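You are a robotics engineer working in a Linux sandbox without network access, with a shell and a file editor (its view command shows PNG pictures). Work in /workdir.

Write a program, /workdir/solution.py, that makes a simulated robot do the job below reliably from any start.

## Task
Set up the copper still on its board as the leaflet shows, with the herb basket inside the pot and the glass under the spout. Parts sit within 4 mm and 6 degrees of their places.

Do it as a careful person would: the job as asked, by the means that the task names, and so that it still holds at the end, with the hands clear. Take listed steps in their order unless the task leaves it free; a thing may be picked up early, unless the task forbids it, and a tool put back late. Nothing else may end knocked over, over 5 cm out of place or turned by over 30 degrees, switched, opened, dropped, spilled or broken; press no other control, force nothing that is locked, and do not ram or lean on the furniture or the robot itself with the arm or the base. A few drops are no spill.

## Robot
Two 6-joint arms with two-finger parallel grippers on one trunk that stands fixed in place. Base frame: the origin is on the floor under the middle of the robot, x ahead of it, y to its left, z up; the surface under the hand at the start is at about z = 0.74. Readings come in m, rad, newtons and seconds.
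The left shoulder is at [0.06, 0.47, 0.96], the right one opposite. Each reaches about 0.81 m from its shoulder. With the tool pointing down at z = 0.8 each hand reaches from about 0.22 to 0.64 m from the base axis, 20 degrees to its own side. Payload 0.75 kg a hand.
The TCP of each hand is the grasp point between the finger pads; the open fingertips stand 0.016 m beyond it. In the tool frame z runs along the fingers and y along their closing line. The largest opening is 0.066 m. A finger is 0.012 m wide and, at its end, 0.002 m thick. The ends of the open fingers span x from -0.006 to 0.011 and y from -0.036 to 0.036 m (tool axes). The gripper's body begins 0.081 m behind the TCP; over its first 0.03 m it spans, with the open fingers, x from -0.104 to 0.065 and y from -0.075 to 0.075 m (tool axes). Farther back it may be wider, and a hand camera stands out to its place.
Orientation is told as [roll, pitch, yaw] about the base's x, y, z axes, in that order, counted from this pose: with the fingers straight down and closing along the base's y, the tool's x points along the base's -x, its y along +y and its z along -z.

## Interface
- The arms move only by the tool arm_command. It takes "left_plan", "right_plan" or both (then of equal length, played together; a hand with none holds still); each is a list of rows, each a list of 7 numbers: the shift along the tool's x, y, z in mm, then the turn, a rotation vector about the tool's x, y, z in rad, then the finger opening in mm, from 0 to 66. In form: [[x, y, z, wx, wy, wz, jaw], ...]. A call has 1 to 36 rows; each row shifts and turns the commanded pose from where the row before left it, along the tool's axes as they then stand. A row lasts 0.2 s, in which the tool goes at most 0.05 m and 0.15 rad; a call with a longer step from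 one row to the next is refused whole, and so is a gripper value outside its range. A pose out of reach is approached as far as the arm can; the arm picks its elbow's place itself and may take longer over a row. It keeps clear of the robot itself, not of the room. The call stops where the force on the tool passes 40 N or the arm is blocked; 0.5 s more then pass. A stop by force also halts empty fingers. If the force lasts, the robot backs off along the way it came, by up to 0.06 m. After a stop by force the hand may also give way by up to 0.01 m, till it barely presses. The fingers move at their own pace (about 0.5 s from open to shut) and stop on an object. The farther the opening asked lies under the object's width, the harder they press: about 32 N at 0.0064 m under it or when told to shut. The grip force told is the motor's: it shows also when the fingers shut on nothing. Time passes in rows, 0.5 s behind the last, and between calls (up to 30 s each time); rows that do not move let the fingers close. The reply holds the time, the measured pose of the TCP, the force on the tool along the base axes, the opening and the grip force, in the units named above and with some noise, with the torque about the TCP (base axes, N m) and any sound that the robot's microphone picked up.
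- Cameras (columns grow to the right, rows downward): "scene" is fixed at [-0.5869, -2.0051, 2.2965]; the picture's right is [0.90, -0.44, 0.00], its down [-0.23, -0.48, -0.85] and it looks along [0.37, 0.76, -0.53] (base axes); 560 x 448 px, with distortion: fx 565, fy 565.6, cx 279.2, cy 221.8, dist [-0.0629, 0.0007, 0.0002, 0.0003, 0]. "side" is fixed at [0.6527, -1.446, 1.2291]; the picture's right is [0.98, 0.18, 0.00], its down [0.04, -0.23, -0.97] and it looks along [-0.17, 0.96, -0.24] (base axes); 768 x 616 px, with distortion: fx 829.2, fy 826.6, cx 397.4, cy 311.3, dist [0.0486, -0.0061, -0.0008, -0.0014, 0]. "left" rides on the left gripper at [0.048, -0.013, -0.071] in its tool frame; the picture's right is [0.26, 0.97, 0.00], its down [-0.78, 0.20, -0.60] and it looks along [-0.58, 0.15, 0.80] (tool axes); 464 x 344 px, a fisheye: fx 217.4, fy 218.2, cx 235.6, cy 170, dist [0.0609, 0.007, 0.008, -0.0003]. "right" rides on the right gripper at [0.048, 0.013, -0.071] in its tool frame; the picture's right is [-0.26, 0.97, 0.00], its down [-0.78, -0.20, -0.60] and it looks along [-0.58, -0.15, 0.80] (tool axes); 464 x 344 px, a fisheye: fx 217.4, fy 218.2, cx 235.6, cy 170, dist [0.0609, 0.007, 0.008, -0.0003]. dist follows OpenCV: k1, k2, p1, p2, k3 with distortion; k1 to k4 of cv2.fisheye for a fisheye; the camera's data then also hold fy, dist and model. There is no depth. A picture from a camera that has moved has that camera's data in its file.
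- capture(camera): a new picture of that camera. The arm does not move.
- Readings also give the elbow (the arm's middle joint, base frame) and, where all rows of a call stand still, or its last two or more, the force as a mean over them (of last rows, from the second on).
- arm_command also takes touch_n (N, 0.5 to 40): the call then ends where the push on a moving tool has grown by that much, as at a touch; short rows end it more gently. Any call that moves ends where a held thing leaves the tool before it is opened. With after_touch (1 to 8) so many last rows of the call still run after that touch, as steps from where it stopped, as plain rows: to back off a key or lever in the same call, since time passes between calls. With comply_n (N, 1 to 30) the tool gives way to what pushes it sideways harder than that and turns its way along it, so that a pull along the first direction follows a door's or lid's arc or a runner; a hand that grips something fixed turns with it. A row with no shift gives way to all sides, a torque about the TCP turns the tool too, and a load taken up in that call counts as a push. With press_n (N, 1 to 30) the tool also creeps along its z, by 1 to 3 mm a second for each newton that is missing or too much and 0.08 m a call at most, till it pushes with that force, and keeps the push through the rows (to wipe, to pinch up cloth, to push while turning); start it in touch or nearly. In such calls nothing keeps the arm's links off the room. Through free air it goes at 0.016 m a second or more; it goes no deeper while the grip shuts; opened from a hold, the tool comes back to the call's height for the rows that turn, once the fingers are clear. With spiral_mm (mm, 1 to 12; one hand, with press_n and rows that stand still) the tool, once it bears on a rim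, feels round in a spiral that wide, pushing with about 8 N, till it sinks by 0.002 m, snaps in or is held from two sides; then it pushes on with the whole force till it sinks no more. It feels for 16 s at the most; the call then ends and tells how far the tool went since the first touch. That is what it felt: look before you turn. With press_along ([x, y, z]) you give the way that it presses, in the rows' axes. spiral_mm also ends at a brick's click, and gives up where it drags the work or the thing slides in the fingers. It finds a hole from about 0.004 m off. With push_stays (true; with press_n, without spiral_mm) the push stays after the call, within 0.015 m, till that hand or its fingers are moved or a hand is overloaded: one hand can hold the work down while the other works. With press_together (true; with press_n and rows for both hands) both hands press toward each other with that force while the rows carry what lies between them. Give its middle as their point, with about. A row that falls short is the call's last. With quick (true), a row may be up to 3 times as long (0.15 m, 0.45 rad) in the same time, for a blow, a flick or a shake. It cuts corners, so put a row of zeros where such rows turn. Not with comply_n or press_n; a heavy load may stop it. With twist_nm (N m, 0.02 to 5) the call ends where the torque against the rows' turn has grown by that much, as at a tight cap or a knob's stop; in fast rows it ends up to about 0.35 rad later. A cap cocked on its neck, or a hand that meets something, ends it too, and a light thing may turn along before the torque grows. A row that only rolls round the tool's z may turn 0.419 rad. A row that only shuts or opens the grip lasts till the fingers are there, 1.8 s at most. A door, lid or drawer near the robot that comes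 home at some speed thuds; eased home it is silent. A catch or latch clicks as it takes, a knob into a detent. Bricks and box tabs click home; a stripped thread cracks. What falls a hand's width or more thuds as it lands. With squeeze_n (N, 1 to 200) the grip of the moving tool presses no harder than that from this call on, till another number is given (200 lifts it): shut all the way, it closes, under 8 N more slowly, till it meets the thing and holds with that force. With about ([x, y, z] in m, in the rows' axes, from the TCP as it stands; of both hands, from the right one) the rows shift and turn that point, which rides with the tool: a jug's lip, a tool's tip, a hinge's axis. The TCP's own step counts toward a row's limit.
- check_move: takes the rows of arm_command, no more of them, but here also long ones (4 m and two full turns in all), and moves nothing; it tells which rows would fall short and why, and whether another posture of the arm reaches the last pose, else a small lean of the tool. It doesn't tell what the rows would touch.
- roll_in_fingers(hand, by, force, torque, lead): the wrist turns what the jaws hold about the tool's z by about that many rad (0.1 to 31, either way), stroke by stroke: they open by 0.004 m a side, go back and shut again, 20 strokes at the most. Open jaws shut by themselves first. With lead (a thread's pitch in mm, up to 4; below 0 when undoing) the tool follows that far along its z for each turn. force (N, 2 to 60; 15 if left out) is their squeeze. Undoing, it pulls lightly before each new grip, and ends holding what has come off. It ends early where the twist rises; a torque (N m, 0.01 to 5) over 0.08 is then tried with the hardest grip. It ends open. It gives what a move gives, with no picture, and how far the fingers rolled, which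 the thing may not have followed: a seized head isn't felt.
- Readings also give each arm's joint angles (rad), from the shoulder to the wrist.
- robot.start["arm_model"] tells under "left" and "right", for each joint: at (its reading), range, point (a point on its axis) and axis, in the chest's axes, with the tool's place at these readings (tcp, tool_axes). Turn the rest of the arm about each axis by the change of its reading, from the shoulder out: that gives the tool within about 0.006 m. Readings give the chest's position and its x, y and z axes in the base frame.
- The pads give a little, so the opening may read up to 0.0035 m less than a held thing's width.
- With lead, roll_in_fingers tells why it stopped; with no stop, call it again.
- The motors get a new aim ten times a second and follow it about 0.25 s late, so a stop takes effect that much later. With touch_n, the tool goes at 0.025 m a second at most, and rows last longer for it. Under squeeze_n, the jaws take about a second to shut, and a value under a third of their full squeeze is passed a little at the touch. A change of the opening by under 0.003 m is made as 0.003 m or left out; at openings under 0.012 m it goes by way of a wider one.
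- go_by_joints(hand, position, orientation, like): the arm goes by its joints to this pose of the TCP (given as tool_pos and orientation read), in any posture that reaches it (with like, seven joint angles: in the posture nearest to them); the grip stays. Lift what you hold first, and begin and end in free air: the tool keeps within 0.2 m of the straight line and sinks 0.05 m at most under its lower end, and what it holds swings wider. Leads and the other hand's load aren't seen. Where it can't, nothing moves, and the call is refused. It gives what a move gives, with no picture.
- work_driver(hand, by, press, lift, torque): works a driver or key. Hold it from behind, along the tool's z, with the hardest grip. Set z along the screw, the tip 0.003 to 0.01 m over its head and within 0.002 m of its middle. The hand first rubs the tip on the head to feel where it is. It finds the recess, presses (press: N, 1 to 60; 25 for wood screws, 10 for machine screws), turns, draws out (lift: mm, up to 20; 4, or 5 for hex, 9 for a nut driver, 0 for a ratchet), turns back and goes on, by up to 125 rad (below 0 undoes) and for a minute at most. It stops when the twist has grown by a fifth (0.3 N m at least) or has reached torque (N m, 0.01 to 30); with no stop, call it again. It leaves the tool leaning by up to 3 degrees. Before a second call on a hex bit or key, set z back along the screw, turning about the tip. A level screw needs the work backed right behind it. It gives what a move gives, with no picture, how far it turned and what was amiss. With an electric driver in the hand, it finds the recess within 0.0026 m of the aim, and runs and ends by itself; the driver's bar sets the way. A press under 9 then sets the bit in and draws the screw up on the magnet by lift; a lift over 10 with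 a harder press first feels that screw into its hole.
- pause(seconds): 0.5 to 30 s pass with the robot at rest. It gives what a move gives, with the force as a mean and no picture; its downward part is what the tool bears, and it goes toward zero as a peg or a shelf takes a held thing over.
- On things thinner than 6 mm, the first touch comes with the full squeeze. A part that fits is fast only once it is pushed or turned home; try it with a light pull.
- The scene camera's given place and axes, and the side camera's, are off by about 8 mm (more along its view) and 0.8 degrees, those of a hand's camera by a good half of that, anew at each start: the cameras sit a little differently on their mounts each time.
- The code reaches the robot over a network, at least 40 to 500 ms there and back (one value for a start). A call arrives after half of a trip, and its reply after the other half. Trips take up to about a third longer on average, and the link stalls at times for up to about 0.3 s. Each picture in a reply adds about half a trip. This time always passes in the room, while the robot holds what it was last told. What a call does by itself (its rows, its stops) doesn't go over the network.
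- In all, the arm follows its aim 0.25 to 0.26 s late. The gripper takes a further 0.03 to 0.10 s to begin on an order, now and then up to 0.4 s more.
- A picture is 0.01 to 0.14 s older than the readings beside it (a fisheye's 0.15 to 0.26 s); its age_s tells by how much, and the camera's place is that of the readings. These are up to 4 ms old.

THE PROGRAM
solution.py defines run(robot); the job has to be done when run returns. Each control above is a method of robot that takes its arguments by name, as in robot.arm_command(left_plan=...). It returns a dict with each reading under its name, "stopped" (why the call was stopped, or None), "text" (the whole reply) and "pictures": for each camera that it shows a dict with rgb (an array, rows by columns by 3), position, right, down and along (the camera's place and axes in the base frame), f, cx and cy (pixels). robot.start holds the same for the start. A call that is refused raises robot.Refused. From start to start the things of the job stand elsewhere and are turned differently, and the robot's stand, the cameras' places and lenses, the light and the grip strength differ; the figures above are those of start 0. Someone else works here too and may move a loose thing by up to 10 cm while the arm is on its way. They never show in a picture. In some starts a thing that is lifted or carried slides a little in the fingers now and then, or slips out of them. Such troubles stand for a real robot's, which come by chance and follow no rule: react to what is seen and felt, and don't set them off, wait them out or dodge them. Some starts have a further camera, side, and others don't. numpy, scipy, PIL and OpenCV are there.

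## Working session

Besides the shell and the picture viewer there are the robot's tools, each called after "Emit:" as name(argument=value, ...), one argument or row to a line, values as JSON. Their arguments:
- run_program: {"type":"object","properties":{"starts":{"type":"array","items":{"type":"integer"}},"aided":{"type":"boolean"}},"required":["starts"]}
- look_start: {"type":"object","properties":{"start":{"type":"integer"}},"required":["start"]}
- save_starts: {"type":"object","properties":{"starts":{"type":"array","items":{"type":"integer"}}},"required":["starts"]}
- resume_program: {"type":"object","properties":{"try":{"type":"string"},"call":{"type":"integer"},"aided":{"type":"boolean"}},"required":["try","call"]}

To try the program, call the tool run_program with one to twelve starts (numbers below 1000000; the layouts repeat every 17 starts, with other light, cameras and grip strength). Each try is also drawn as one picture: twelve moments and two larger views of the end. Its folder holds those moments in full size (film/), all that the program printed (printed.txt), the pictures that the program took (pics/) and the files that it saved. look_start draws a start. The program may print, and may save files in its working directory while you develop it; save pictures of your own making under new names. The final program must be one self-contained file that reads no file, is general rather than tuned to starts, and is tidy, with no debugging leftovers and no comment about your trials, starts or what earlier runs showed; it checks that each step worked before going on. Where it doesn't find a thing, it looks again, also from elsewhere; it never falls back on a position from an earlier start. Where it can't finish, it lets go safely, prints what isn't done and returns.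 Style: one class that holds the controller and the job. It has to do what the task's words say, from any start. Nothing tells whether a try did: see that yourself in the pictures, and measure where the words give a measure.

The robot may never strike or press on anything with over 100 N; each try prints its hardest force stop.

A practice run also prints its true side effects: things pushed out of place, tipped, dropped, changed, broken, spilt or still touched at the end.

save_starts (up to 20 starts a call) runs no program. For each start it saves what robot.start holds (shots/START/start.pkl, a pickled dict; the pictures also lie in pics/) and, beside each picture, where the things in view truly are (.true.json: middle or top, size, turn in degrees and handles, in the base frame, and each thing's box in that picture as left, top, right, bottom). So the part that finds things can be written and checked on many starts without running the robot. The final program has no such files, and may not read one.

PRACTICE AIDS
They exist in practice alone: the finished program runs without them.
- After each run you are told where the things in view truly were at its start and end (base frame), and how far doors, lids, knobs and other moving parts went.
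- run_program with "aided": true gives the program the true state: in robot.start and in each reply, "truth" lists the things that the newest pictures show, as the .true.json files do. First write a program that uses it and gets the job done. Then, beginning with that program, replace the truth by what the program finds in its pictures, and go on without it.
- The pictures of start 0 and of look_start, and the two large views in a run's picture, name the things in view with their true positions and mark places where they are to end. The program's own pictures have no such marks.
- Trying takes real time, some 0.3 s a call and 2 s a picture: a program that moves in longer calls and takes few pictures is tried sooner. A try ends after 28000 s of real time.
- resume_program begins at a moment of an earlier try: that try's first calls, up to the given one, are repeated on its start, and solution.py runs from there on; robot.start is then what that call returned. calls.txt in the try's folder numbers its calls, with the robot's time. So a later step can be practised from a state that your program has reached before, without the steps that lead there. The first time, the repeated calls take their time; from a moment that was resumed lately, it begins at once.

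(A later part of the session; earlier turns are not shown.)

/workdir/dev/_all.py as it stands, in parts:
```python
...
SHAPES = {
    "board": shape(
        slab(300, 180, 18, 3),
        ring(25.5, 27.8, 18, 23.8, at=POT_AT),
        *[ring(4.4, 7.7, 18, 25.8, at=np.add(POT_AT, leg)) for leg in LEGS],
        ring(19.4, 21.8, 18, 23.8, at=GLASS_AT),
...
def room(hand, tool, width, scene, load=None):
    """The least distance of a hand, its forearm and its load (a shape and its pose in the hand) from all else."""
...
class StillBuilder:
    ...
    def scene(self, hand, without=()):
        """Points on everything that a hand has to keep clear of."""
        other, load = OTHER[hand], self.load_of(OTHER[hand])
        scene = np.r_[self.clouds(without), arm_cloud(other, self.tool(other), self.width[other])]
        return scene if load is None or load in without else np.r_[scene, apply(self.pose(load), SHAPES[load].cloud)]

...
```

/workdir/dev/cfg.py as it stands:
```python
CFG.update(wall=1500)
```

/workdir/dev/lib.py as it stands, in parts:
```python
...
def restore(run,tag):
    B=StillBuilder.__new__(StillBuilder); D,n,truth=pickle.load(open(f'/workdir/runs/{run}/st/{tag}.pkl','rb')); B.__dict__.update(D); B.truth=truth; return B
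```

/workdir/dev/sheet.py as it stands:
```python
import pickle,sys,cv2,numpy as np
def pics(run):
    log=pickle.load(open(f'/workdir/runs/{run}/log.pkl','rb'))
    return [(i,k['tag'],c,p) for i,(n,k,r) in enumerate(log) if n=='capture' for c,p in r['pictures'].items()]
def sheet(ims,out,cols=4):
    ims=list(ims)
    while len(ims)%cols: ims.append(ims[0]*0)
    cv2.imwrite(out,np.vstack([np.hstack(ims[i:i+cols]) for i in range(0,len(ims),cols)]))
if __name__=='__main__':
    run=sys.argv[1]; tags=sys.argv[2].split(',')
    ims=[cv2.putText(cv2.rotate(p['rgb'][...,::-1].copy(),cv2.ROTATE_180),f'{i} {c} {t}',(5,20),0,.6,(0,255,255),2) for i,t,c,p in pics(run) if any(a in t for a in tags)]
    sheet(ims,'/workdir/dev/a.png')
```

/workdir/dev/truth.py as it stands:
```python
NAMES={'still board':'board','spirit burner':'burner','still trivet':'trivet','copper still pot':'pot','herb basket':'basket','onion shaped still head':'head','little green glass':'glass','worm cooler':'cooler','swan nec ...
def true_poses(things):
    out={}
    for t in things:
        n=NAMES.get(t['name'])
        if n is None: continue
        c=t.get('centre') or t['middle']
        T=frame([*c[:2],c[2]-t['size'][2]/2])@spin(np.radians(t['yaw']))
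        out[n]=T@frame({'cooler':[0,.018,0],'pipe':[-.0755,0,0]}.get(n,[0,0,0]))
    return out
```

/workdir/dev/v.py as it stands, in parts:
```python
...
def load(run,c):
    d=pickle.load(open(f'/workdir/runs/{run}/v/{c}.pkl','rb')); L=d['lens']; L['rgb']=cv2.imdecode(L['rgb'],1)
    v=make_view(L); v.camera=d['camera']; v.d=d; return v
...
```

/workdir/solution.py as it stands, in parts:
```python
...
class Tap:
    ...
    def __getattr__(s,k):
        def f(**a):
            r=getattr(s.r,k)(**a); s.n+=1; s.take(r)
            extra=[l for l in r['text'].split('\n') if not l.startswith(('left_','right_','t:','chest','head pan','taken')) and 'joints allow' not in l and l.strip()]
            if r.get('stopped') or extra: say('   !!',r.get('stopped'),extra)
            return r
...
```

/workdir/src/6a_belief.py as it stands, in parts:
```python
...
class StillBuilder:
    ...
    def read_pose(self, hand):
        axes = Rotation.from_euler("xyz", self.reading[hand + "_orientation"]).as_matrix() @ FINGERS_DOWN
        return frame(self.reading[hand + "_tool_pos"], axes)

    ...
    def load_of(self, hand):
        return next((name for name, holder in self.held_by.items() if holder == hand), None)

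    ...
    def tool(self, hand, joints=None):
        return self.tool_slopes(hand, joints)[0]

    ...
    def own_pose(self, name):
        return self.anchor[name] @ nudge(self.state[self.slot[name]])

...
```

```bash
cd /workdir; sed -i "s/'head pan','taken')/'head pan','taken','stops so far')/" dev/tail_log.py; cat > dev/lg.sh <<'E'
#!/bin/bash
# lg.sh RUN from to [keep-regex]
grep -v "!! None \['stops so far[^']*'\]$" /workdir/runs/$1/log.txt | awk -v a=$2 -v b=$3 '$1>=a && $1<=b' | python3 -c "
import sys,re
keep=sys.argv[1].split(',')
for l in sys.stdin:
    if ' look ' in l:
        h,*r=l.rstrip().split(' | '); w=h.split(); l=' '.join(w[:1]+w[3:4]+[x for x in w[4:] if not re.match(r'[a-z]{3,4}\??\d',x) or x[:3] in keep])+' '+' '.join(r)
    print(l.rstrip().replace('   ',' ')[:170])
" "$4"
E
chmod +x dev/lg.sh; dev/lg.sh 015_start3 206 232 pot,tri; echo; grep -v "stops so far[^']*'\]$" runs/015_start3/log.txt | grep -n "FAIL in advance\|MOVED\|!!" | cut -c1-190 | tail -12; grep "!!" runs/015_start3/log.txt | grep -v "None \['stops so far[^']*'\]$" | cut -c1-220
```

```text
207 r pot81 lean 0.0 true z740 tilt 0 d(4.5 5.5 0.0)
208 t416 jaw r 0 -> 53.6 F 32.6
210 r pot86 grip (-0.2 -0.6 92.4) w53.6 lean 0.8 true z755 tilt 1 d(3.4 5.6 1.0)
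210 t418 INSERT right pot
211 t421  !! stopped in row 6 (right hand): the force on the tool passed its limit at 40 N (the readings are from after the stop); the commanded pose is now the measured 
211 t421 FAIL in drive Failure('the right arm was stopped')
211 t421 FAIL in drive Failure('the right arm was stopped')
211 t421 FAIL in insert Failure('the right arm was stopped')
211 t421 FAIL in advance Failure('the right arm was stopped')
211 t421 RECOVER
212 t422 jaw r 0 -> 53.6 F 33.1
213 t423 jaw l 66 -> 66.1 F 0.1
213 t423 INSERT right pot
214 t425  !! stopped in row 5 (right hand): the force on the tool passed its limit at 40 N (the readings are from after the stop); the commanded pose is now the measured 
214 t425 FAIL in drive Failure('the right arm was stopped')
214 t425 FAIL in drive Failure('the right arm was stopped')
214 t425 FAIL in insert Failure('the right arm was stopped')
214 t425 FAIL in advance Failure('the right arm was stopped')
214 t425 RECOVER
215 t426 jaw r 0 -> 53.6 F 32.8
216 t428 jaw l 66 -> 66.1 F 0.1
216 t428 INSERT right pot
217 t430  !! stopped in row 9 (right hand): the force on the tool passed its limit at 40 N (the readings are from after the stop); the commanded pose is now the measured 
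217 t430 FAIL in drive Failure('the right arm was stopped')
217 t430 FAIL in drive Failure('the right arm was stopped')
217 t430 FAIL in insert Failure('the right arm was stopped')
217 t430 FAIL in advance Failure('the right arm was stopped')
217 t430 RECOVER
218 t431 jaw r 0 -> 53.6 F 33.0
219 t432 jaw l 66 -> 66.1 F 0.1
219 t432 INSERT right pot
220 t435  !! stopped in row 6 (right hand): the force on the tool passed its limit at 40 N (the readings are from after the stop); the commanded pose is now the measured 
220 t435 FAIL in drive Failure('the right arm was stopped')
220 t435 FAIL in drive Failure('the right arm was stopped')
220 t435 FAIL in insert Failure('the right arm was stopped')
220 t435 FAIL in advance Failure('the right arm was stopped')
220 t435 RECOVER
221 t436 jaw r 0 -> 53.6 F 33.6
222 t437 jaw l 66 -> 66.1 F 0.1
222 t437 INSERT right pot
224 t449  drive r 3 err (3.9 4.1 16.8) 2.6deg F(8.0 11.7 -4.3)
225 r pot86 grip (-0.1 -0.6 92.5) w53.6 seat (9.7 4.9 42.4) lean 2.4 true z857 tilt 3 d(7.2 5.0 0.9)
227 l pot78 triv82 grip (-0.2 -0.5 92.6) w53.6 seat (8.7 3.9 42.3) lean 2.3 true z857 tilt 3 d(6.2 5.0 0.9)
227 t456 watch az -71 dip 16 d 0.32
228 t458  drive r 1 err (3.1 1.0 8.9) 1.6deg F(-4.1 -5.4 -7.8)
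229 t460  drive r 1 err (1.7 1.2 4.8) 0.7deg F(-6.3 -7.6 -6.6)
230 t461  drive r 1 err (1.7 1.1 5.6) 0.7deg F(-6.0 -7.8 -7.4)
232 r pot84 grip (-0.3 -0.5 92.6) w53.6 seat (-0.7 -2.0 14.1) lean 0.3 true z829 tilt 1 d(4.8 4.1 0.6)

105:211 t421    !! stopped in row 6 (right hand): the force on the tool passed its limit at 40 N (the readings are from after the stop); the commanded pose is now the measured one ['stops so
109:211 t421   FAIL in advance Failure('the right arm was stopped')
114:214 t425    !! stopped in row 5 (right hand): the force on the tool passed its limit at 40 N (the readings are from after the stop); the commanded pose is now the measured one ['stops so
118:214 t425   FAIL in advance Failure('the right arm was stopped')
123:217 t430    !! stopped in row 9 (right hand): the force on the tool passed its limit at 40 N (the readings are from after the stop); the commanded pose is now the measured one ['stops so
127:217 t430   FAIL in advance Failure('the right arm was stopped')
132:220 t435    !! stopped in row 6 (right hand): the force on the tool passed its limit at 40 N (the readings are from after the stop); the commanded pose is now the measured one ['stops so
136:220 t435   FAIL in advance Failure('the right arm was stopped')
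234:375 t667    !! stopped in row 5 (right hand): the held thing left the tool; the commanded pose is now the measured one ['stops so far: 4, the hardest at 40 N', 'stopped in row 5 (right h
238:375 t667   FAIL in advance Failure('the right arm was stopped')
390:604 t1059    MOVED thermometer (-4.0 10.0 -11.0) yaw -10.0 tilt 64
395:606 t1062   FAIL in advance Lost('the thermometer is not where it was')
211 t421    !! stopped in row 6 (right hand): the force on the tool passed its limit at 40 N (the readings are from after the stop); the commanded pose is now the measured one ['stops so far: 1, the hardest at 40 N', 'st
214 t425    !! stopped in row 5 (right hand): the force on the tool passed its limit at 40 N (the readings are from after the stop); the commanded pose is now the measured one ['stops so far: 2, the hardest at 40 N', 'st
217 t430    !! stopped in row 9 (right hand): the force on the tool passed its limit at 40 N (the readings are from after the stop); the commanded pose is now the measured one ['stops so far: 3, the hardest at 40 N', 'st
220 t435    !! stopped in row 6 (right hand): the force on the tool passed its limit at 40 N (the readings are from after the stop); the commanded pose is now the measured one ['stops so far: 4, the hardest at 40 N', 'st
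375 t667    !! stopped in row 5 (right hand): the held thing left the tool; the commanded pose is now the measured one ['stops so far: 4, the hardest at 40 N', 'stopped in row 5 (right hand): the held thing left the tool
```

```bash
cd /workdir; export OMP_NUM_THREADS=1 OPENBLAS_NUM_THREADS=1; grep "PICK" runs/015_start3/log.txt | cut -c1-140; cat > dev/r2.py <<'E'
from lib import *
run=sys.argv[1]
for tag in sys.argv[2:]:
    B=restore(run,tag); h=list(B.held_by.values())[0]; n=B.load_of(h); T=B.tool(h)
    print(tag,'q',B.joints[h],'tool',T[:3,3]*100,'cmd-read',(B.command[h]-B.read_pose(h))[:3,3]*1e3,'F',B.reading[h+'_force'],B.reading[h+'_moment'],'room',round(1e3*room(h,T,B.width[h],B.scene(h),(SHAPES[n],B.own_pose(n)))))
DR=pickle.load(open(f'/workdir/runs/{run}/st/drives.pkl','rb'))
for d in DR:
    if 200<d['n']<226 and d['hand']=='right': print(d['n'],d['q0'],d['want'],d.get('q1'),d.get('F'))
E
python dev/r2.py 015_start3 c213 c216 c219 c222; dev/lg.sh 015_start3 598 607 the
```

```text
46 t102 PICK left burner tilt 15 at (0.0 0.0 20.0) from (44.9 35.1 74.0) q (0.3 0.5 2.0 -0.0 0.4 0.1)
67 t174 PICK right burner tilt 15 at (0.0 0.0 24.0) from (34.0 0.0 73.9) q (1.0 0.8 1.4 0.3 0.8 -1.0)
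106 t240 PICK left trivet tilt 0 at (32.5 32.5 60.5) from (46.4 22.2 74.0) q (0.4 0.7 1.4 -0.0 1.0 0.0)
133 t297 PICK right trivet tilt 30 at (39.8 -23.0 60.5) from (34.0 12.1 74.0) q (1.2 0.9 1.1 -0.5 0.8 0.9)
196 t390 PICK right pot tilt 67 at (0.0 0.0 93.0) from (57.0 2.8 74.0) q (0.6 1.0 1.2 1.8 0.5 -2.1)
254 t486 PICK left basket tilt 0 at (0.0 0.0 57.0) from (30.7 23.0 74.0) q (0.7 0.3 2.0 -0.0 0.8 -0.0)
280 t531 PICK right basket tilt 23 at (0.0 0.0 57.0) from (34.1 7.9 74.0) q (1.1 0.8 1.2 -0.0 0.7 0.0)
356 t633 PICK right head tilt 30 at (0.0 0.0 92.0) from (42.3 5.0 74.0) q (1.0 0.8 1.2 -0.1 0.6 0.1)
386 t695 PICK right head tilt 38 at (0.0 0.0 92.0) from (42.2 5.0 74.0) q (0.8 0.8 1.2 0.7 0.7 -1.1)
433 t776 PICK right glass tilt 15 at (0.0 0.0 44.0) from (29.1 3.5 74.0) q (1.1 0.8 1.2 0.3 1.1 1.7)
497 t878 PICK right cooler tilt 7 at (0.0 0.0 90.0) from (35.3 -47.6 74.0) q (0.1 0.1 2.3 -0.2 0.8 -1.0)
540 t950 PICK right pipe tilt 23 at (52.0 0.0 116.8) from (54.7 -32.8 75.2) q (0.0 0.6 1.3 0.4 1.4 -1.6)
591 t1031 PICK right thermometer tilt 45 at (0.0 0.0 36.5) from (47.0 -44.4 74.0) q (-0.3 0.7 1.7 0.7 1.3 -2.5)
616 t1088 PICK right thermometer tilt 3 at (0.0 0.0 36.5) from (47.6 -45.0 74.3) q (0.1 0.5 2.0 0.1 0.6 -2.0)
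c213 q [ 0.66  0.92  1.16  1.46  0.48 -1.79] tool [56.02  2.45 86.19] cmd-read [0.3 0.5 1.4] F [-4.4, -3.7, -0.1] [0.1, 0.1, 0.15] room 19
c216 q [ 0.66  0.91  1.16  1.42  0.47 -1.73] tool [55.66  2.29 85.72] cmd-read [-0.4 -0.3 -0.4] F [-10.7, -9.0, 1.4] [0.05, -0.03, -0.03] room 13
c219 q [ 0.53  0.9   1.1   1.27  0.74 -1.69] tool [58.01 -2.61 88.23] cmd-read [0.1 0.2 0.9] F [2.4, 0.5, -1.7] [0.12, 0.16, 0.3] room 30
c222 q [ 0.53  0.9   1.05  1.21  0.77 -1.57] tool [58.21 -2.34 89.63] cmd-read [-0.2  0.5  1.2] F [-0.4, -2.0, -1.1] [0.11, 0.15, 0.3] room 30
201 [ 0.61  0.81  1.44  1.88  0.54 -2.32] [ 0.64  0.89  1.31  1.84  0.51 -2.25] [ 0.63  0.9   1.31  1.83  0.51 -2.24] [3.1, 1.9, -2.6]
203 [ 0.63  0.9   1.31  1.83  0.51 -2.25] [ 0.66  0.97  1.18  1.77  0.47 -2.16] [ 0.66  0.97  1.19  1.78  0.48 -2.17] [4.9, 3.2, -3.5]
204 [ 0.66  0.97  1.19  1.78  0.48 -2.17] [ 0.66  0.97  1.18  1.77  0.47 -2.15] [ 0.66  0.97  1.19  1.78  0.47 -2.17] [2.6, 5.0, -2.1]
205 [ 0.66  0.97  1.19  1.78  0.47 -2.17] [ 0.66  0.97  1.18  1.77  0.47 -2.15] [ 0.66  0.97  1.18  1.77  0.48 -2.16] [-7.4, -6.2, 0.9]
208 [ 0.66  0.97  1.18  1.75  0.47 -2.14] [ 0.66  0.93  1.19  1.7   0.47 -2.08] [ 0.66  0.93  1.2   1.7   0.47 -2.08] [-6.7, -4.2, -4.6]
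210 [ 0.66  0.93  1.2   1.7   0.47 -2.08] [ 0.84  0.67  1.39 -1.37  1.17  1.89] None None
213 [ 0.66  0.92  1.16  1.46  0.48 -1.79] [ 0.29  0.44  1.81  1.75  0.64 -2.27] None None
216 [ 0.66  0.91  1.16  1.42  0.47 -1.73] [ 0.17  0.81  1.13  1.15  1.39 -1.99] None None
219 [ 0.53  0.9   1.1   1.27  0.74 -1.69] [ 0.68  0.4   1.88 -2.1   0.52  2.26] None None
222 [ 0.53  0.9   1.05  1.21  0.77 -1.57] [ 0.85  0.8   1.15 -1.26  1.38  1.84] [ 0.85  0.8   1.12 -1.29  1.39  1.84] [8.0, 11.7, -4.3]
599 r ther80 lean 0.1 true z740 tilt 0 d(4.2 4.1 -0.0)
604 t1059  MOVED thermometer (-4.0 10.0 -11.0) yaw -10.0 tilt 64
604 r ther?27 lean 0.1 true z729 tilt 64 d(8.2 -5.9 10.9)
605 r ther?41 lean 0.1 true z729 tilt 64 d(8.2 -5.9 10.9)
606 t1062  drive r 1 err (1.1 -1.7 -4.6) 0.3deg F(1.4 0.4 -4.0)
606 t1062 FAIL in pick Lost('the thermometer is not where it was')
606 t1062 FAIL in advance Lost('the thermometer is not where it was')
606 t1062 RECOVER
607 t1063 jaw l 66 -> 65.7 F 0.1
```

```bash
cd /workdir; ls; wc -l src/*; cat dev/build.py; cat dev/cfg.py; ls runs | tail -20
```

```text
dev
pics
runs
shots
solution.py
src
start0
   295 src/1_geometry.py
    80 src/2_parts.py
   149 src/3_arm.py
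   266 src/4_vision.py
   157 src/5_grasps.py
   237 src/6a_belief.py
   168 src/6b_find.py
   171 src/6c_move.py
   171 src/6d_plan.py
   408 src/6e_job.py
  2102 total
import glob,sys
src=''.join(open(f).read() for f in sorted(glob.glob('/workdir/src/*.py')))
tail=''.join(open('/workdir/dev/'+f).read()+'\n' for f in sys.argv[1:])
open('/workdir/solution.py','w').write(src+('\n\n'+tail if tail else ''))
CFG.update(wall=1500)
009_start6
009_start7
009_start8
009_start9
010_start12
011_start1
011_start13
012_start12
012_start13
012_start16
012_start6
013_start0
014_start12
014_start13
014_start5
014_start6
015_start12
015_start3
015_start5
015_start7
```

```bash
cd /workdir; cat src/1_geometry.py src/2_parts.py
```

```text
"""Sets up the copper still on its board, in the order of the leaflet.

The hand cameras are matched against outline models of the parts. One Kalman
filter holds the errors of both arms and the poses of all parts. One hand
carries a part while the other hand's camera watches it go into its seat.
"""
from collections import Counter
from contextlib import suppress
from types import SimpleNamespace

import cv2
import numpy as np
from scipy.interpolate import CubicSpline
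from scipy.linalg import block_diag
from scipy.sparse.csgraph import dijkstra
from scipy.spatial import ConvexHull, cKDTree
from scipy.spatial.transform import Rotation

MM = 1e-3
DEG = np.pi / 180
UP = np.array([0.0, 0.0, 1.0])
TABLE = 0.74


# ---------------------------------------------------------------- frames

def unit(v):
    return v / (np.linalg.norm(v, axis=-1, keepdims=True) + 1e-12)


def skew(v):
    return np.array([[0, -v[2], v[1]], [v[2], 0, -v[0]], [-v[1], v[0], 0]])


def rotation(v):
    return cv2.Rodrigues(np.array(v, float))[0]


def frame(position=(0, 0, 0), axes=np.eye(3)):
    pose = np.eye(4)
    pose[:3, :3], pose[:3, 3] = axes, position
    return pose


def spin(angle):
    return frame(axes=rotation([0, 0, angle]))


def raised(pose, height):
    return frame(UP * height) @ pose


def inverse(pose):
    return frame(-pose[:3, :3].T @ pose[:3, 3], pose[:3, :3].T)


def apply(pose, points):
    return points @ pose[:3, :3].T + pose[:3, 3]


def nudge(twist):
    """The frame reached by a shift and a rotation vector."""
    return frame(twist[:3], rotation(twist[3:]))


def gap(a, b):
    """The twist that nudges frame a onto frame b."""
    step = inverse(a) @ b
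    return np.r_[step[:3, 3], Rotation.from_matrix(step[:3, :3]).as_rotvec()]


def carried(pose):
    """Turns a twist of a frame into the twist of `pose`, which rides on it."""
    back = pose[:3, :3].T
    return np.block([[back, -back @ skew(pose[:3, 3])], [np.zeros((3, 3)), back]])


def heading(pose):
    return np.arctan2(pose[1, 0] - pose[0, 1], pose[0, 0] + pose[1, 1])


def lean(pose):
    return np.arccos(np.clip(pose[2, 2], -1, 1))


def levelled(pose):
    return frame(pose[:3, 3]) @ spin(heading(pose))


def wrapped(angle, period=2 * np.pi):
    return (angle + period / 2) % period - period / 2


def between(a, b, step=0.015, turn=0.1):
    """Frames on the straight way from a to b, without a."""
    twist = gap(a, b)
    count = int(max(np.linalg.norm(twist[:3]) / step, np.linalg.norm(twist[3:]) / turn)) + 1
    return [a @ nudge(twist * (i + 1) / count) for i in range(count)]


def spread(shift, turn):
    """A pose covariance from deviations in mm and degrees."""
    return np.diag(np.r_[np.ones(3) * shift * MM, np.ones(3) * turn * DEG] ** 2)


# ---------------------------------------------------------------- solids
# A solid has smooth skins, sharp creases and a signed distance. Sizes are given in mm.

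def curve(points, density=3):
    points = np.array(points, float)
    length = np.r_[0, np.cumsum(np.linalg.norm(np.diff(points, axis=0), axis=1))]
    at = np.interp(np.arange(density * (len(points) - 1) + 1) / density, np.arange(len(points)), length)
    return [tuple(p) for p in CubicSpline(length, points, bc_type="natural")(at)]


def solid(skins, creases, distance, low, high, faces=()):
    return SimpleNamespace(skins=skins, creases=creases, distance=distance, low=low, high=high, faces=faces)


def turned(outline, hidden=(), at=(0, 0), arc=(0, 360)):
    """A solid of revolution. Its (radius, height) outline runs anticlockwise; `hidden` closes it unseen."""
    p = np.array([*outline, *hidden], float) * MM
    centre = np.array([*at, 0]) * MM
    radius = p[:, 0].max()
    angles = np.radians(np.linspace(*arc, int(np.clip(round(radius / MM / 6) * 12, 24, 96)) + 1))
    out = np.c_[np.cos(angles), np.sin(angles), 0 * angles]

    def sweep(rows):
        return rows[:, None, :1] * out + rows[:, None, 1:] * UP

    side = np.roll(p, -1, 0) - p
    normal = unit(side[:, ::-1] * [1, -1])
    sharp = (normal * np.roll(normal, 1, 0)).sum(1) < 0.8
    corner = unit(normal + np.roll(normal, 1, 0))
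    skins, creases = [], []
    for i in range(len(outline)):
        j, length = (i + 1) % len(p), np.linalg.norm(side[i])
        if j < len(outline) and p[i, 0] + p[j, 0] > 0:
            t = np.linspace(0, 1, int(length / (2 * MM)) + 2)[:, None]
            a, b = (normal[i] if sharp[k] or length > 9 * MM else corner[k] for k in (i, j))
            skins.append((sweep(p[i] + t * side[i]) + centre, sweep(unit(a + t * (b - a)))))
        if sharp[i] and p[i, 0] > 0:
            creases.append((sweep(p[[i]])[0] + centre, sweep(corner[[i]])[0], np.cross(UP, out)))

    cell = 0.25 * MM
    origin = np.array([0, p[:, 1].min() - 12 * MM])
    size = ((p.max(0) + 12 * MM - origin) / cell).astype(int) + 1
    inside = np.zeros(size[::-1], np.uint8)
    cv2.fillPoly(inside, [np.round((p - origin) / cell * 16).astype(np.int32)], 1, shift=4)
    field = cell * (cv2.distanceTransform(1 - inside, cv2.DIST_L2, 5) - cv2.distanceTransform(inside, cv2.DIST_L2, 5))

    def distance(points):
        x, y, z = (points - centre).T
        place = (np.c_[np.hypot(x, y), z] - origin) / cell
        index = np.clip(np.round(place), 0, size - 1).astype(int)
        result = field[index[:, 1], index[:, 0]] + np.linalg.norm(place - index, axis=1) * cell
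        if arc != (0, 360):
            in_gap = (np.degrees(np.arctan2(y, x)) - arc[0]) % 360 > arc[1] - arc[0]
            result[in_gap] = np.maximum(result[in_gap], 2 * MM)
        return result

    return solid(skins, creases, distance,
                 centre + [-radius, -radius, p[:, 1].min()], centre + [radius, radius, p[:, 1].max()])


def ring(inner, outer, bottom, top, **place):
    return turned([(inner, bottom), (outer, bottom), (outer, top), (inner, top)], **place)


def rod(radius, bottom, top, **place):
    return turned([(0, bottom), (radius, bottom), (radius, top), (0, top)], **place)


def tube(path, first_radius, last_radius):
    p, radii = np.array(path, float) * MM, np.linspace(first_radius, last_radius, len(path)) * MM
    across = unit(np.cross(p[-1] - p[0], p[len(p) // 2] - p[0]))
    inward = np.cross(unit(np.gradient(p, axis=0)), across)
    angles = np.linspace(0, 2 * np.pi, 25)[:, None]
    normals = np.cos(angles) * across + np.sin(angles) * inward[:, None]
    tree = cKDTree(p)

    def distance(points):
        far, nearest = tree.query(points)
        return far - radii[nearest]

    return solid([(p[:, None] + radii[:, None, None] * normals, normals)], [], distance,
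                 p.min(0) - radii.max(), p.max(0) + radii.max())


def straight_crease(a, b, outward, spacing=2.5 * MM):
    count = int(np.linalg.norm(b - a) / spacing) + 1
    t = (np.arange(count)[:, None] + 0.5) / count
    return a + t * (b - a), np.tile(unit(outward), (count, 1)), np.tile(unit(b - a), (count, 1))


def convex(corners):
    p = np.array(corners, float) * MM
    hull = ConvexHull(p)
    normals = hull.equations[:, :3]
    creases = [straight_crease(*p[np.delete(face, k)], normals[i] + normals[j])
               for i, (face, others) in enumerate(zip(hull.simplices, hull.neighbors))
               for k, j in enumerate(others) if j > i and normals[i] @ normals[j] < 0.9]
    planes = np.unique(hull.equations.round(9), axis=0)
    faces = []
    for a, b, c in p[hull.simplices]:
        u, v = np.meshgrid(*(np.linspace(0, 1, int(np.linalg.norm(e - a) / (6 * MM)) + 2) for e in (b, c)))
        faces.append(a + np.outer(u[u + v <= 1], b - a) + np.outer(v[u + v <= 1], c - a))
    return solid([], creases, lambda points: (points @ planes[:, :3].T + planes[:, 3]).max(1),
                 p.min(0), p.max(0), faces)


def slab(length, width, height, bevel):
    """A block with rounded edges."""
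    half, radius = np.array([length, width, height]) * MM / 2, bevel * MM
    core, centre = half - radius, UP * half[2]
    around = np.linspace(0, 2 * np.pi, 24, endpoint=False)
    skins = []
    for axis in range(3):
        normals = np.roll(np.c_[0 * around, np.cos(around + 0.1), np.sin(around + 0.1)], axis, 1)[[*range(24), 0]]
        along = np.outer(np.linspace(-core[axis], core[axis], int(core[axis] / (1.2 * MM)) + 2), np.eye(3)[axis])
        skins.append((centre + along[:, None] + np.sign(normals) * core + radius * normals,
                      np.tile(normals, (len(along), 1, 1))))

    def distance(points):
        beyond = np.abs(points - centre) - core
        return np.linalg.norm(np.maximum(beyond, 0), axis=1) + np.minimum(beyond.max(1), 0) - radius

    top = np.mgrid[-half[0]:half[0]:6 * MM, -half[1]:half[1]:6 * MM, 2 * half[2]:1:1].reshape(3, -1).T
    return solid(skins, [], distance, centre - half, centre + half, [top])


def shape(*solids):
    """Joins solids. `cloud` samples the surface for collision tests."""
    points, normals, links, count = [np.zeros((0, 3))], [np.zeros((0, 3))], [np.zeros((0, 2), int)], 0
    for skin, skin_normals in (skin for s in solids for skin in s.skins):
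        index = np.arange(skin[..., 0].size).reshape(skin.shape[:2]) + count
        links += [np.c_[index[:-1].ravel(), index[1:].ravel()], np.c_[index[:, :-1].ravel(), index[:, 1:].ravel()]]
        points.append(skin.reshape(-1, 3))
        normals.append(skin_normals.reshape(-1, 3))
        count += index.size
    crease, outward, along = (np.concatenate([points[0], *(c[k] for s in solids for c in s.creases)]) for k in range(3))
    cloud = np.concatenate([crease, *points, *(face for s in solids for face in s.faces)])
    cloud = cloud[np.unique(np.floor(cloud / (5 * MM)), axis=0, return_index=True)[1]]
    return SimpleNamespace(solids=solids, points=np.concatenate(points), normals=np.concatenate(normals),
                           links=np.concatenate(links), crease=crease, outward=outward, along=along, cloud=cloud,
                           low=np.min([s.low for s in solids], 0), high=np.max([s.high for s in solids], 0))


def distance_to(model, points, limit=0.03):
    """Signed distances of points from a shape, cut off at `limit`."""
    result = np.full(len(points), limit)
    for s in model.solids:
        near = np.flatnonzero(((points > s.low - limit) & (points < s.high + limit)).all(1))
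        if len(near):
            result[near] = np.minimum(result[near], s.distance(points[near]))
    return result


def distance_table(model, cell, limit=0.03):
    """A faster form of distance_to for a shape that is asked often."""
    low = model.low - limit
    size = np.ceil((model.high + limit - low) / cell).astype(int) + 1
    table = distance_to(model, np.indices(size).reshape(3, -1).T * cell + low, limit).reshape(size)
    return lambda points: table[tuple(np.clip(((points - low) / cell + 0.5).astype(int), 0, size - 1).T)]


def contour(model, eye):
    """Points on the outlines and creases seen from `eye`, their normals across the view, and the way out."""
    facing = ((model.points - eye) * model.normals).sum(1)
    i, j = model.links[facing[model.links[:, 0]] * facing[model.links[:, 1]] < 0].T
    t = (facing[i] / (facing[i] - facing[j]))[:, None]
    points = model.points[i] + t * (model.points[j] - model.points[i])
    normals = unit(model.normals[i] + t * (model.normals[j] - model.normals[i]))
    across = unit(np.cross(model.crease - eye, model.along))
    across *= np.where((across * model.outward).sum(1) < 0, -1, 1)[:, None]
    return np.r_[points, model.crease], np.r_[normals, across], np.r_[normals, model.outward]


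def blocked(model, eye, points, margin=0.0):
    """Which of the points the shape hides from `eye`."""
    length = np.linalg.norm(eye - points, axis=1)
    way = (eye - points) / length[:, None] + 1e-12
    hit = np.zeros(len(points), bool)
    for s in model.solids:
        a, b = (s.low - margin - points) / way, (s.high + margin - points) / way
        enter, leave = np.maximum(np.minimum(a, b).max(1), 0), np.minimum(np.maximum(a, b).min(1), length)
        rays = np.flatnonzero((leave > enter) & ~hit)
        t = enter[rays]
        while len(rays):
            room = s.distance(points[rays] + t[:, None] * way[rays]) - margin
            hit[rays[room < 0]] = True
            t = t + np.maximum(room, 0.8 * MM)
            going = (room >= 0) & (t < leave[rays])
            rays, t = rays[going], t[going]
    return hit


# ---------------------------------------------------------------- the parts
# Each part's frame lies in the middle of its foot, z up.

POT_AT, COOLER_AT, GLASS_AT = (-78.2, 18.1), (81.9, 18.0), (81.9, -55.3)
LEGS = [(46 * np.cos(a), 46 * np.sin(a)) for a in np.radians([90, 210, 330])]
PIPE_SPAN = 160

SHAPES = {
    "board": shape(
        slab(300, 180, 18, 3),
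        ring(25.5, 27.8, 18, 23.8, at=POT_AT),
        *[ring(4.4, 7.7, 18, 25.8, at=np.add(POT_AT, leg)) for leg in LEGS],
        ring(19.4, 21.8, 18, 23.8, at=GLASS_AT),
        turned([(0, 18), (33.7, 18), (33.7, 25.9), (16.6, 36.1), (16.5, 40), (21.3, 57.7), (14.8, 81.5), (23, 82.5),
                (44.3, 90.9), (44.3, 100), (0, 100)], at=COOLER_AT),
        ring(41.4, 43.3, 100, 116, at=COOLER_AT, arc=(-79, 259))),
    "burner": shape(turned([(0, 0), (23.4, 0), (24.1, 1.2), *curve([(24.1, 20.7), (20.1, 26), (15, 28.8), (7, 29.3)]),
                            (7, 35.3), (2.9, 35.3), (2.9, 42), (0, 42)])),
    "trivet": shape(ring(42.3, 49.9, 54.4, 66), *[rod(3.3, 0, 54.4, at=leg) for leg in LEGS]),
    "pot": shape(turned([(0, 0), *curve([(40.9, 0), (53.7, 10), (59.3, 24), (60.4, 38), (57.2, 52), (48, 66),
                                         (35.6, 76.2), (26.4, 80.4)]), (26.4, 104), (24.6, 104)],
                        hidden=[(24.6, 55), (0, 55)])),
    "basket": shape(turned([(0, 0), (23.2, 0), (23.2, 38.2), (27.2, 38.2), (27.2, 39.4), (20.5, 39.4)],
                           hidden=[(20.5, 2), (0, 2)]),
                    turned([(2.2, 34), (2.2, 46), (4.1, 46), (7, 48.3), (7, 61.7), (4.9, 64), (0, 64)],
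                           hidden=[(0, 2), (2.2, 2)])),
    "head": shape(turned([(28, 0), (30.1, 0), *curve([(30.1, 16), (38.6, 25), (40.2, 38), (37.1, 51), (25.5, 63),
                                                      (16.2, 73), (10.7, 79.5)]), (10.7, 102), (7.7, 102)],
                         hidden=[(7.7, 70), (0, 70), (0, 45), (28, 40)])),
    "glass": shape(turned([(0, 0), (18, 0), (21.8, 55)], hidden=[(20, 55), (16.5, 7), (0, 7)])),
    "cooler": shape(turned([(0, 0), (39.8, 0), (39.8, 69.5), (41.3, 72.2), (36.7, 72.2)], hidden=[(37, 55), (0, 55)]),
                    turned([(9, 75), (9, 97), (7, 97)], hidden=[(7, 55), (9, 55)]),
                    tube(curve([(0, -39, 9.9), (0, -50, 9.9), (0, -60, 9.7), (0, -67, 8.6), (0, -72.9, 4.9)], 4),
                         3.5, 3.5)),
    "pipe": shape(turned([(11.8, 74.5), (14.7, 74.5), (14.7, 92.8), (8.6, 103.2), (6.5, 116), (6, 116.2), (6, 136),
                          (3.5, 136)], hidden=[(3.5, 106), (0, 106), (0, 90), (11.8, 90)]),
                  tube(curve([(4, 0, 108), (25, 0, 115.4), (50, 0, 117), (75, 0, 110.8), (100, 0, 100.4),
                              (125, 0, 84.8), (149.7, 0, 60), (160, 0, 36), (PIPE_SPAN, 0, 18)], 10), 7.3, 4.7),
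                  turned([(0, 0), (4.8, 0), (4.8, 18)], hidden=[(4, 22), (0, 22)], at=(PIPE_SPAN, 0))),
    "thermometer": shape(turned([(0, 30), (16, 30), (17, 31), (17, 41.2), (15.8, 42), (0, 42)]),
                         turned([(0, 0), (1.2, 0.2), (2, 2), (2, 30), (0, 30)])),
    "holder": shape(turned([(0, 0), (20, 0), (20, 4.5), (8.8, 4.5), (8.8, 27), (0, 27)])),
    "rest": shape(slab(220, 60, 12, 3), rod(10.6, 12, 102, at=(-80, 0)), ring(6.3, 13, 12, 24.2, at=(80, 0))),
}

COLOUR_OF = {"board": "dark wood", "rest": "pale wood", "pot": "copper", "cooler": "copper", "head": "copper",
             "pipe": "copper", "trivet": "iron", "basket": "brass", "burner": "brass", "glass": "green",
             "holder": "pale wood", "thermometer": "white"}
# After what turn about its upright a part looks the same again; the others are round.
PERIOD = {"board": 2 * np.pi, "rest": 2 * np.pi, "pipe": 2 * np.pi, "cooler": 2 * np.pi, "trivet": 2 * np.pi / 3}
LONG = ("board", "rest", "pipe")
PIPE_ON_REST = 12 * MM


def turns_of(name, step):
    period = PERIOD.get(name, 2 * np.pi)
    return np.arange(0, period - 1e-6, step)


def middle_of(name):
    return (SHAPES[name].low + SHAPES[name].high) / 2


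def laid(name, turn):
    """The pose of a part that is turned by a rotation vector and lies on the table, its middle over the origin."""
    pose = frame(axes=rotation(turn)) @ frame(-middle_of(name))
    return raised(pose, TABLE - apply(pose, SHAPES[name].cloud)[:, 2].min())


def stances(name, fallen):
    """The ways in which a part stands on the table, or else may lie there after a fall."""
    if not fallen:
        foot = frame(UP * (TABLE + PIPE_ON_REST * (name == "pipe")))
        return [foot @ spin(angle) for angle in turns_of(name, 6 * DEG)[:None if name in LONG else 1]]
    if name == "pipe":
        return [spin(angle) @ laid(name, [side * np.pi / 2, 0, 0]) for side in (1, -1) for angle in turns_of(name, 0.17)]
    return [laid(name, [np.pi, 0, 0])] + [spin(angle) @ laid(name, [tilt * DEG, 0, 0])
                                          for tilt in (-40, -65, -90, -115, -140) for angle in np.arange(0, 6.28, 0.35)]
```

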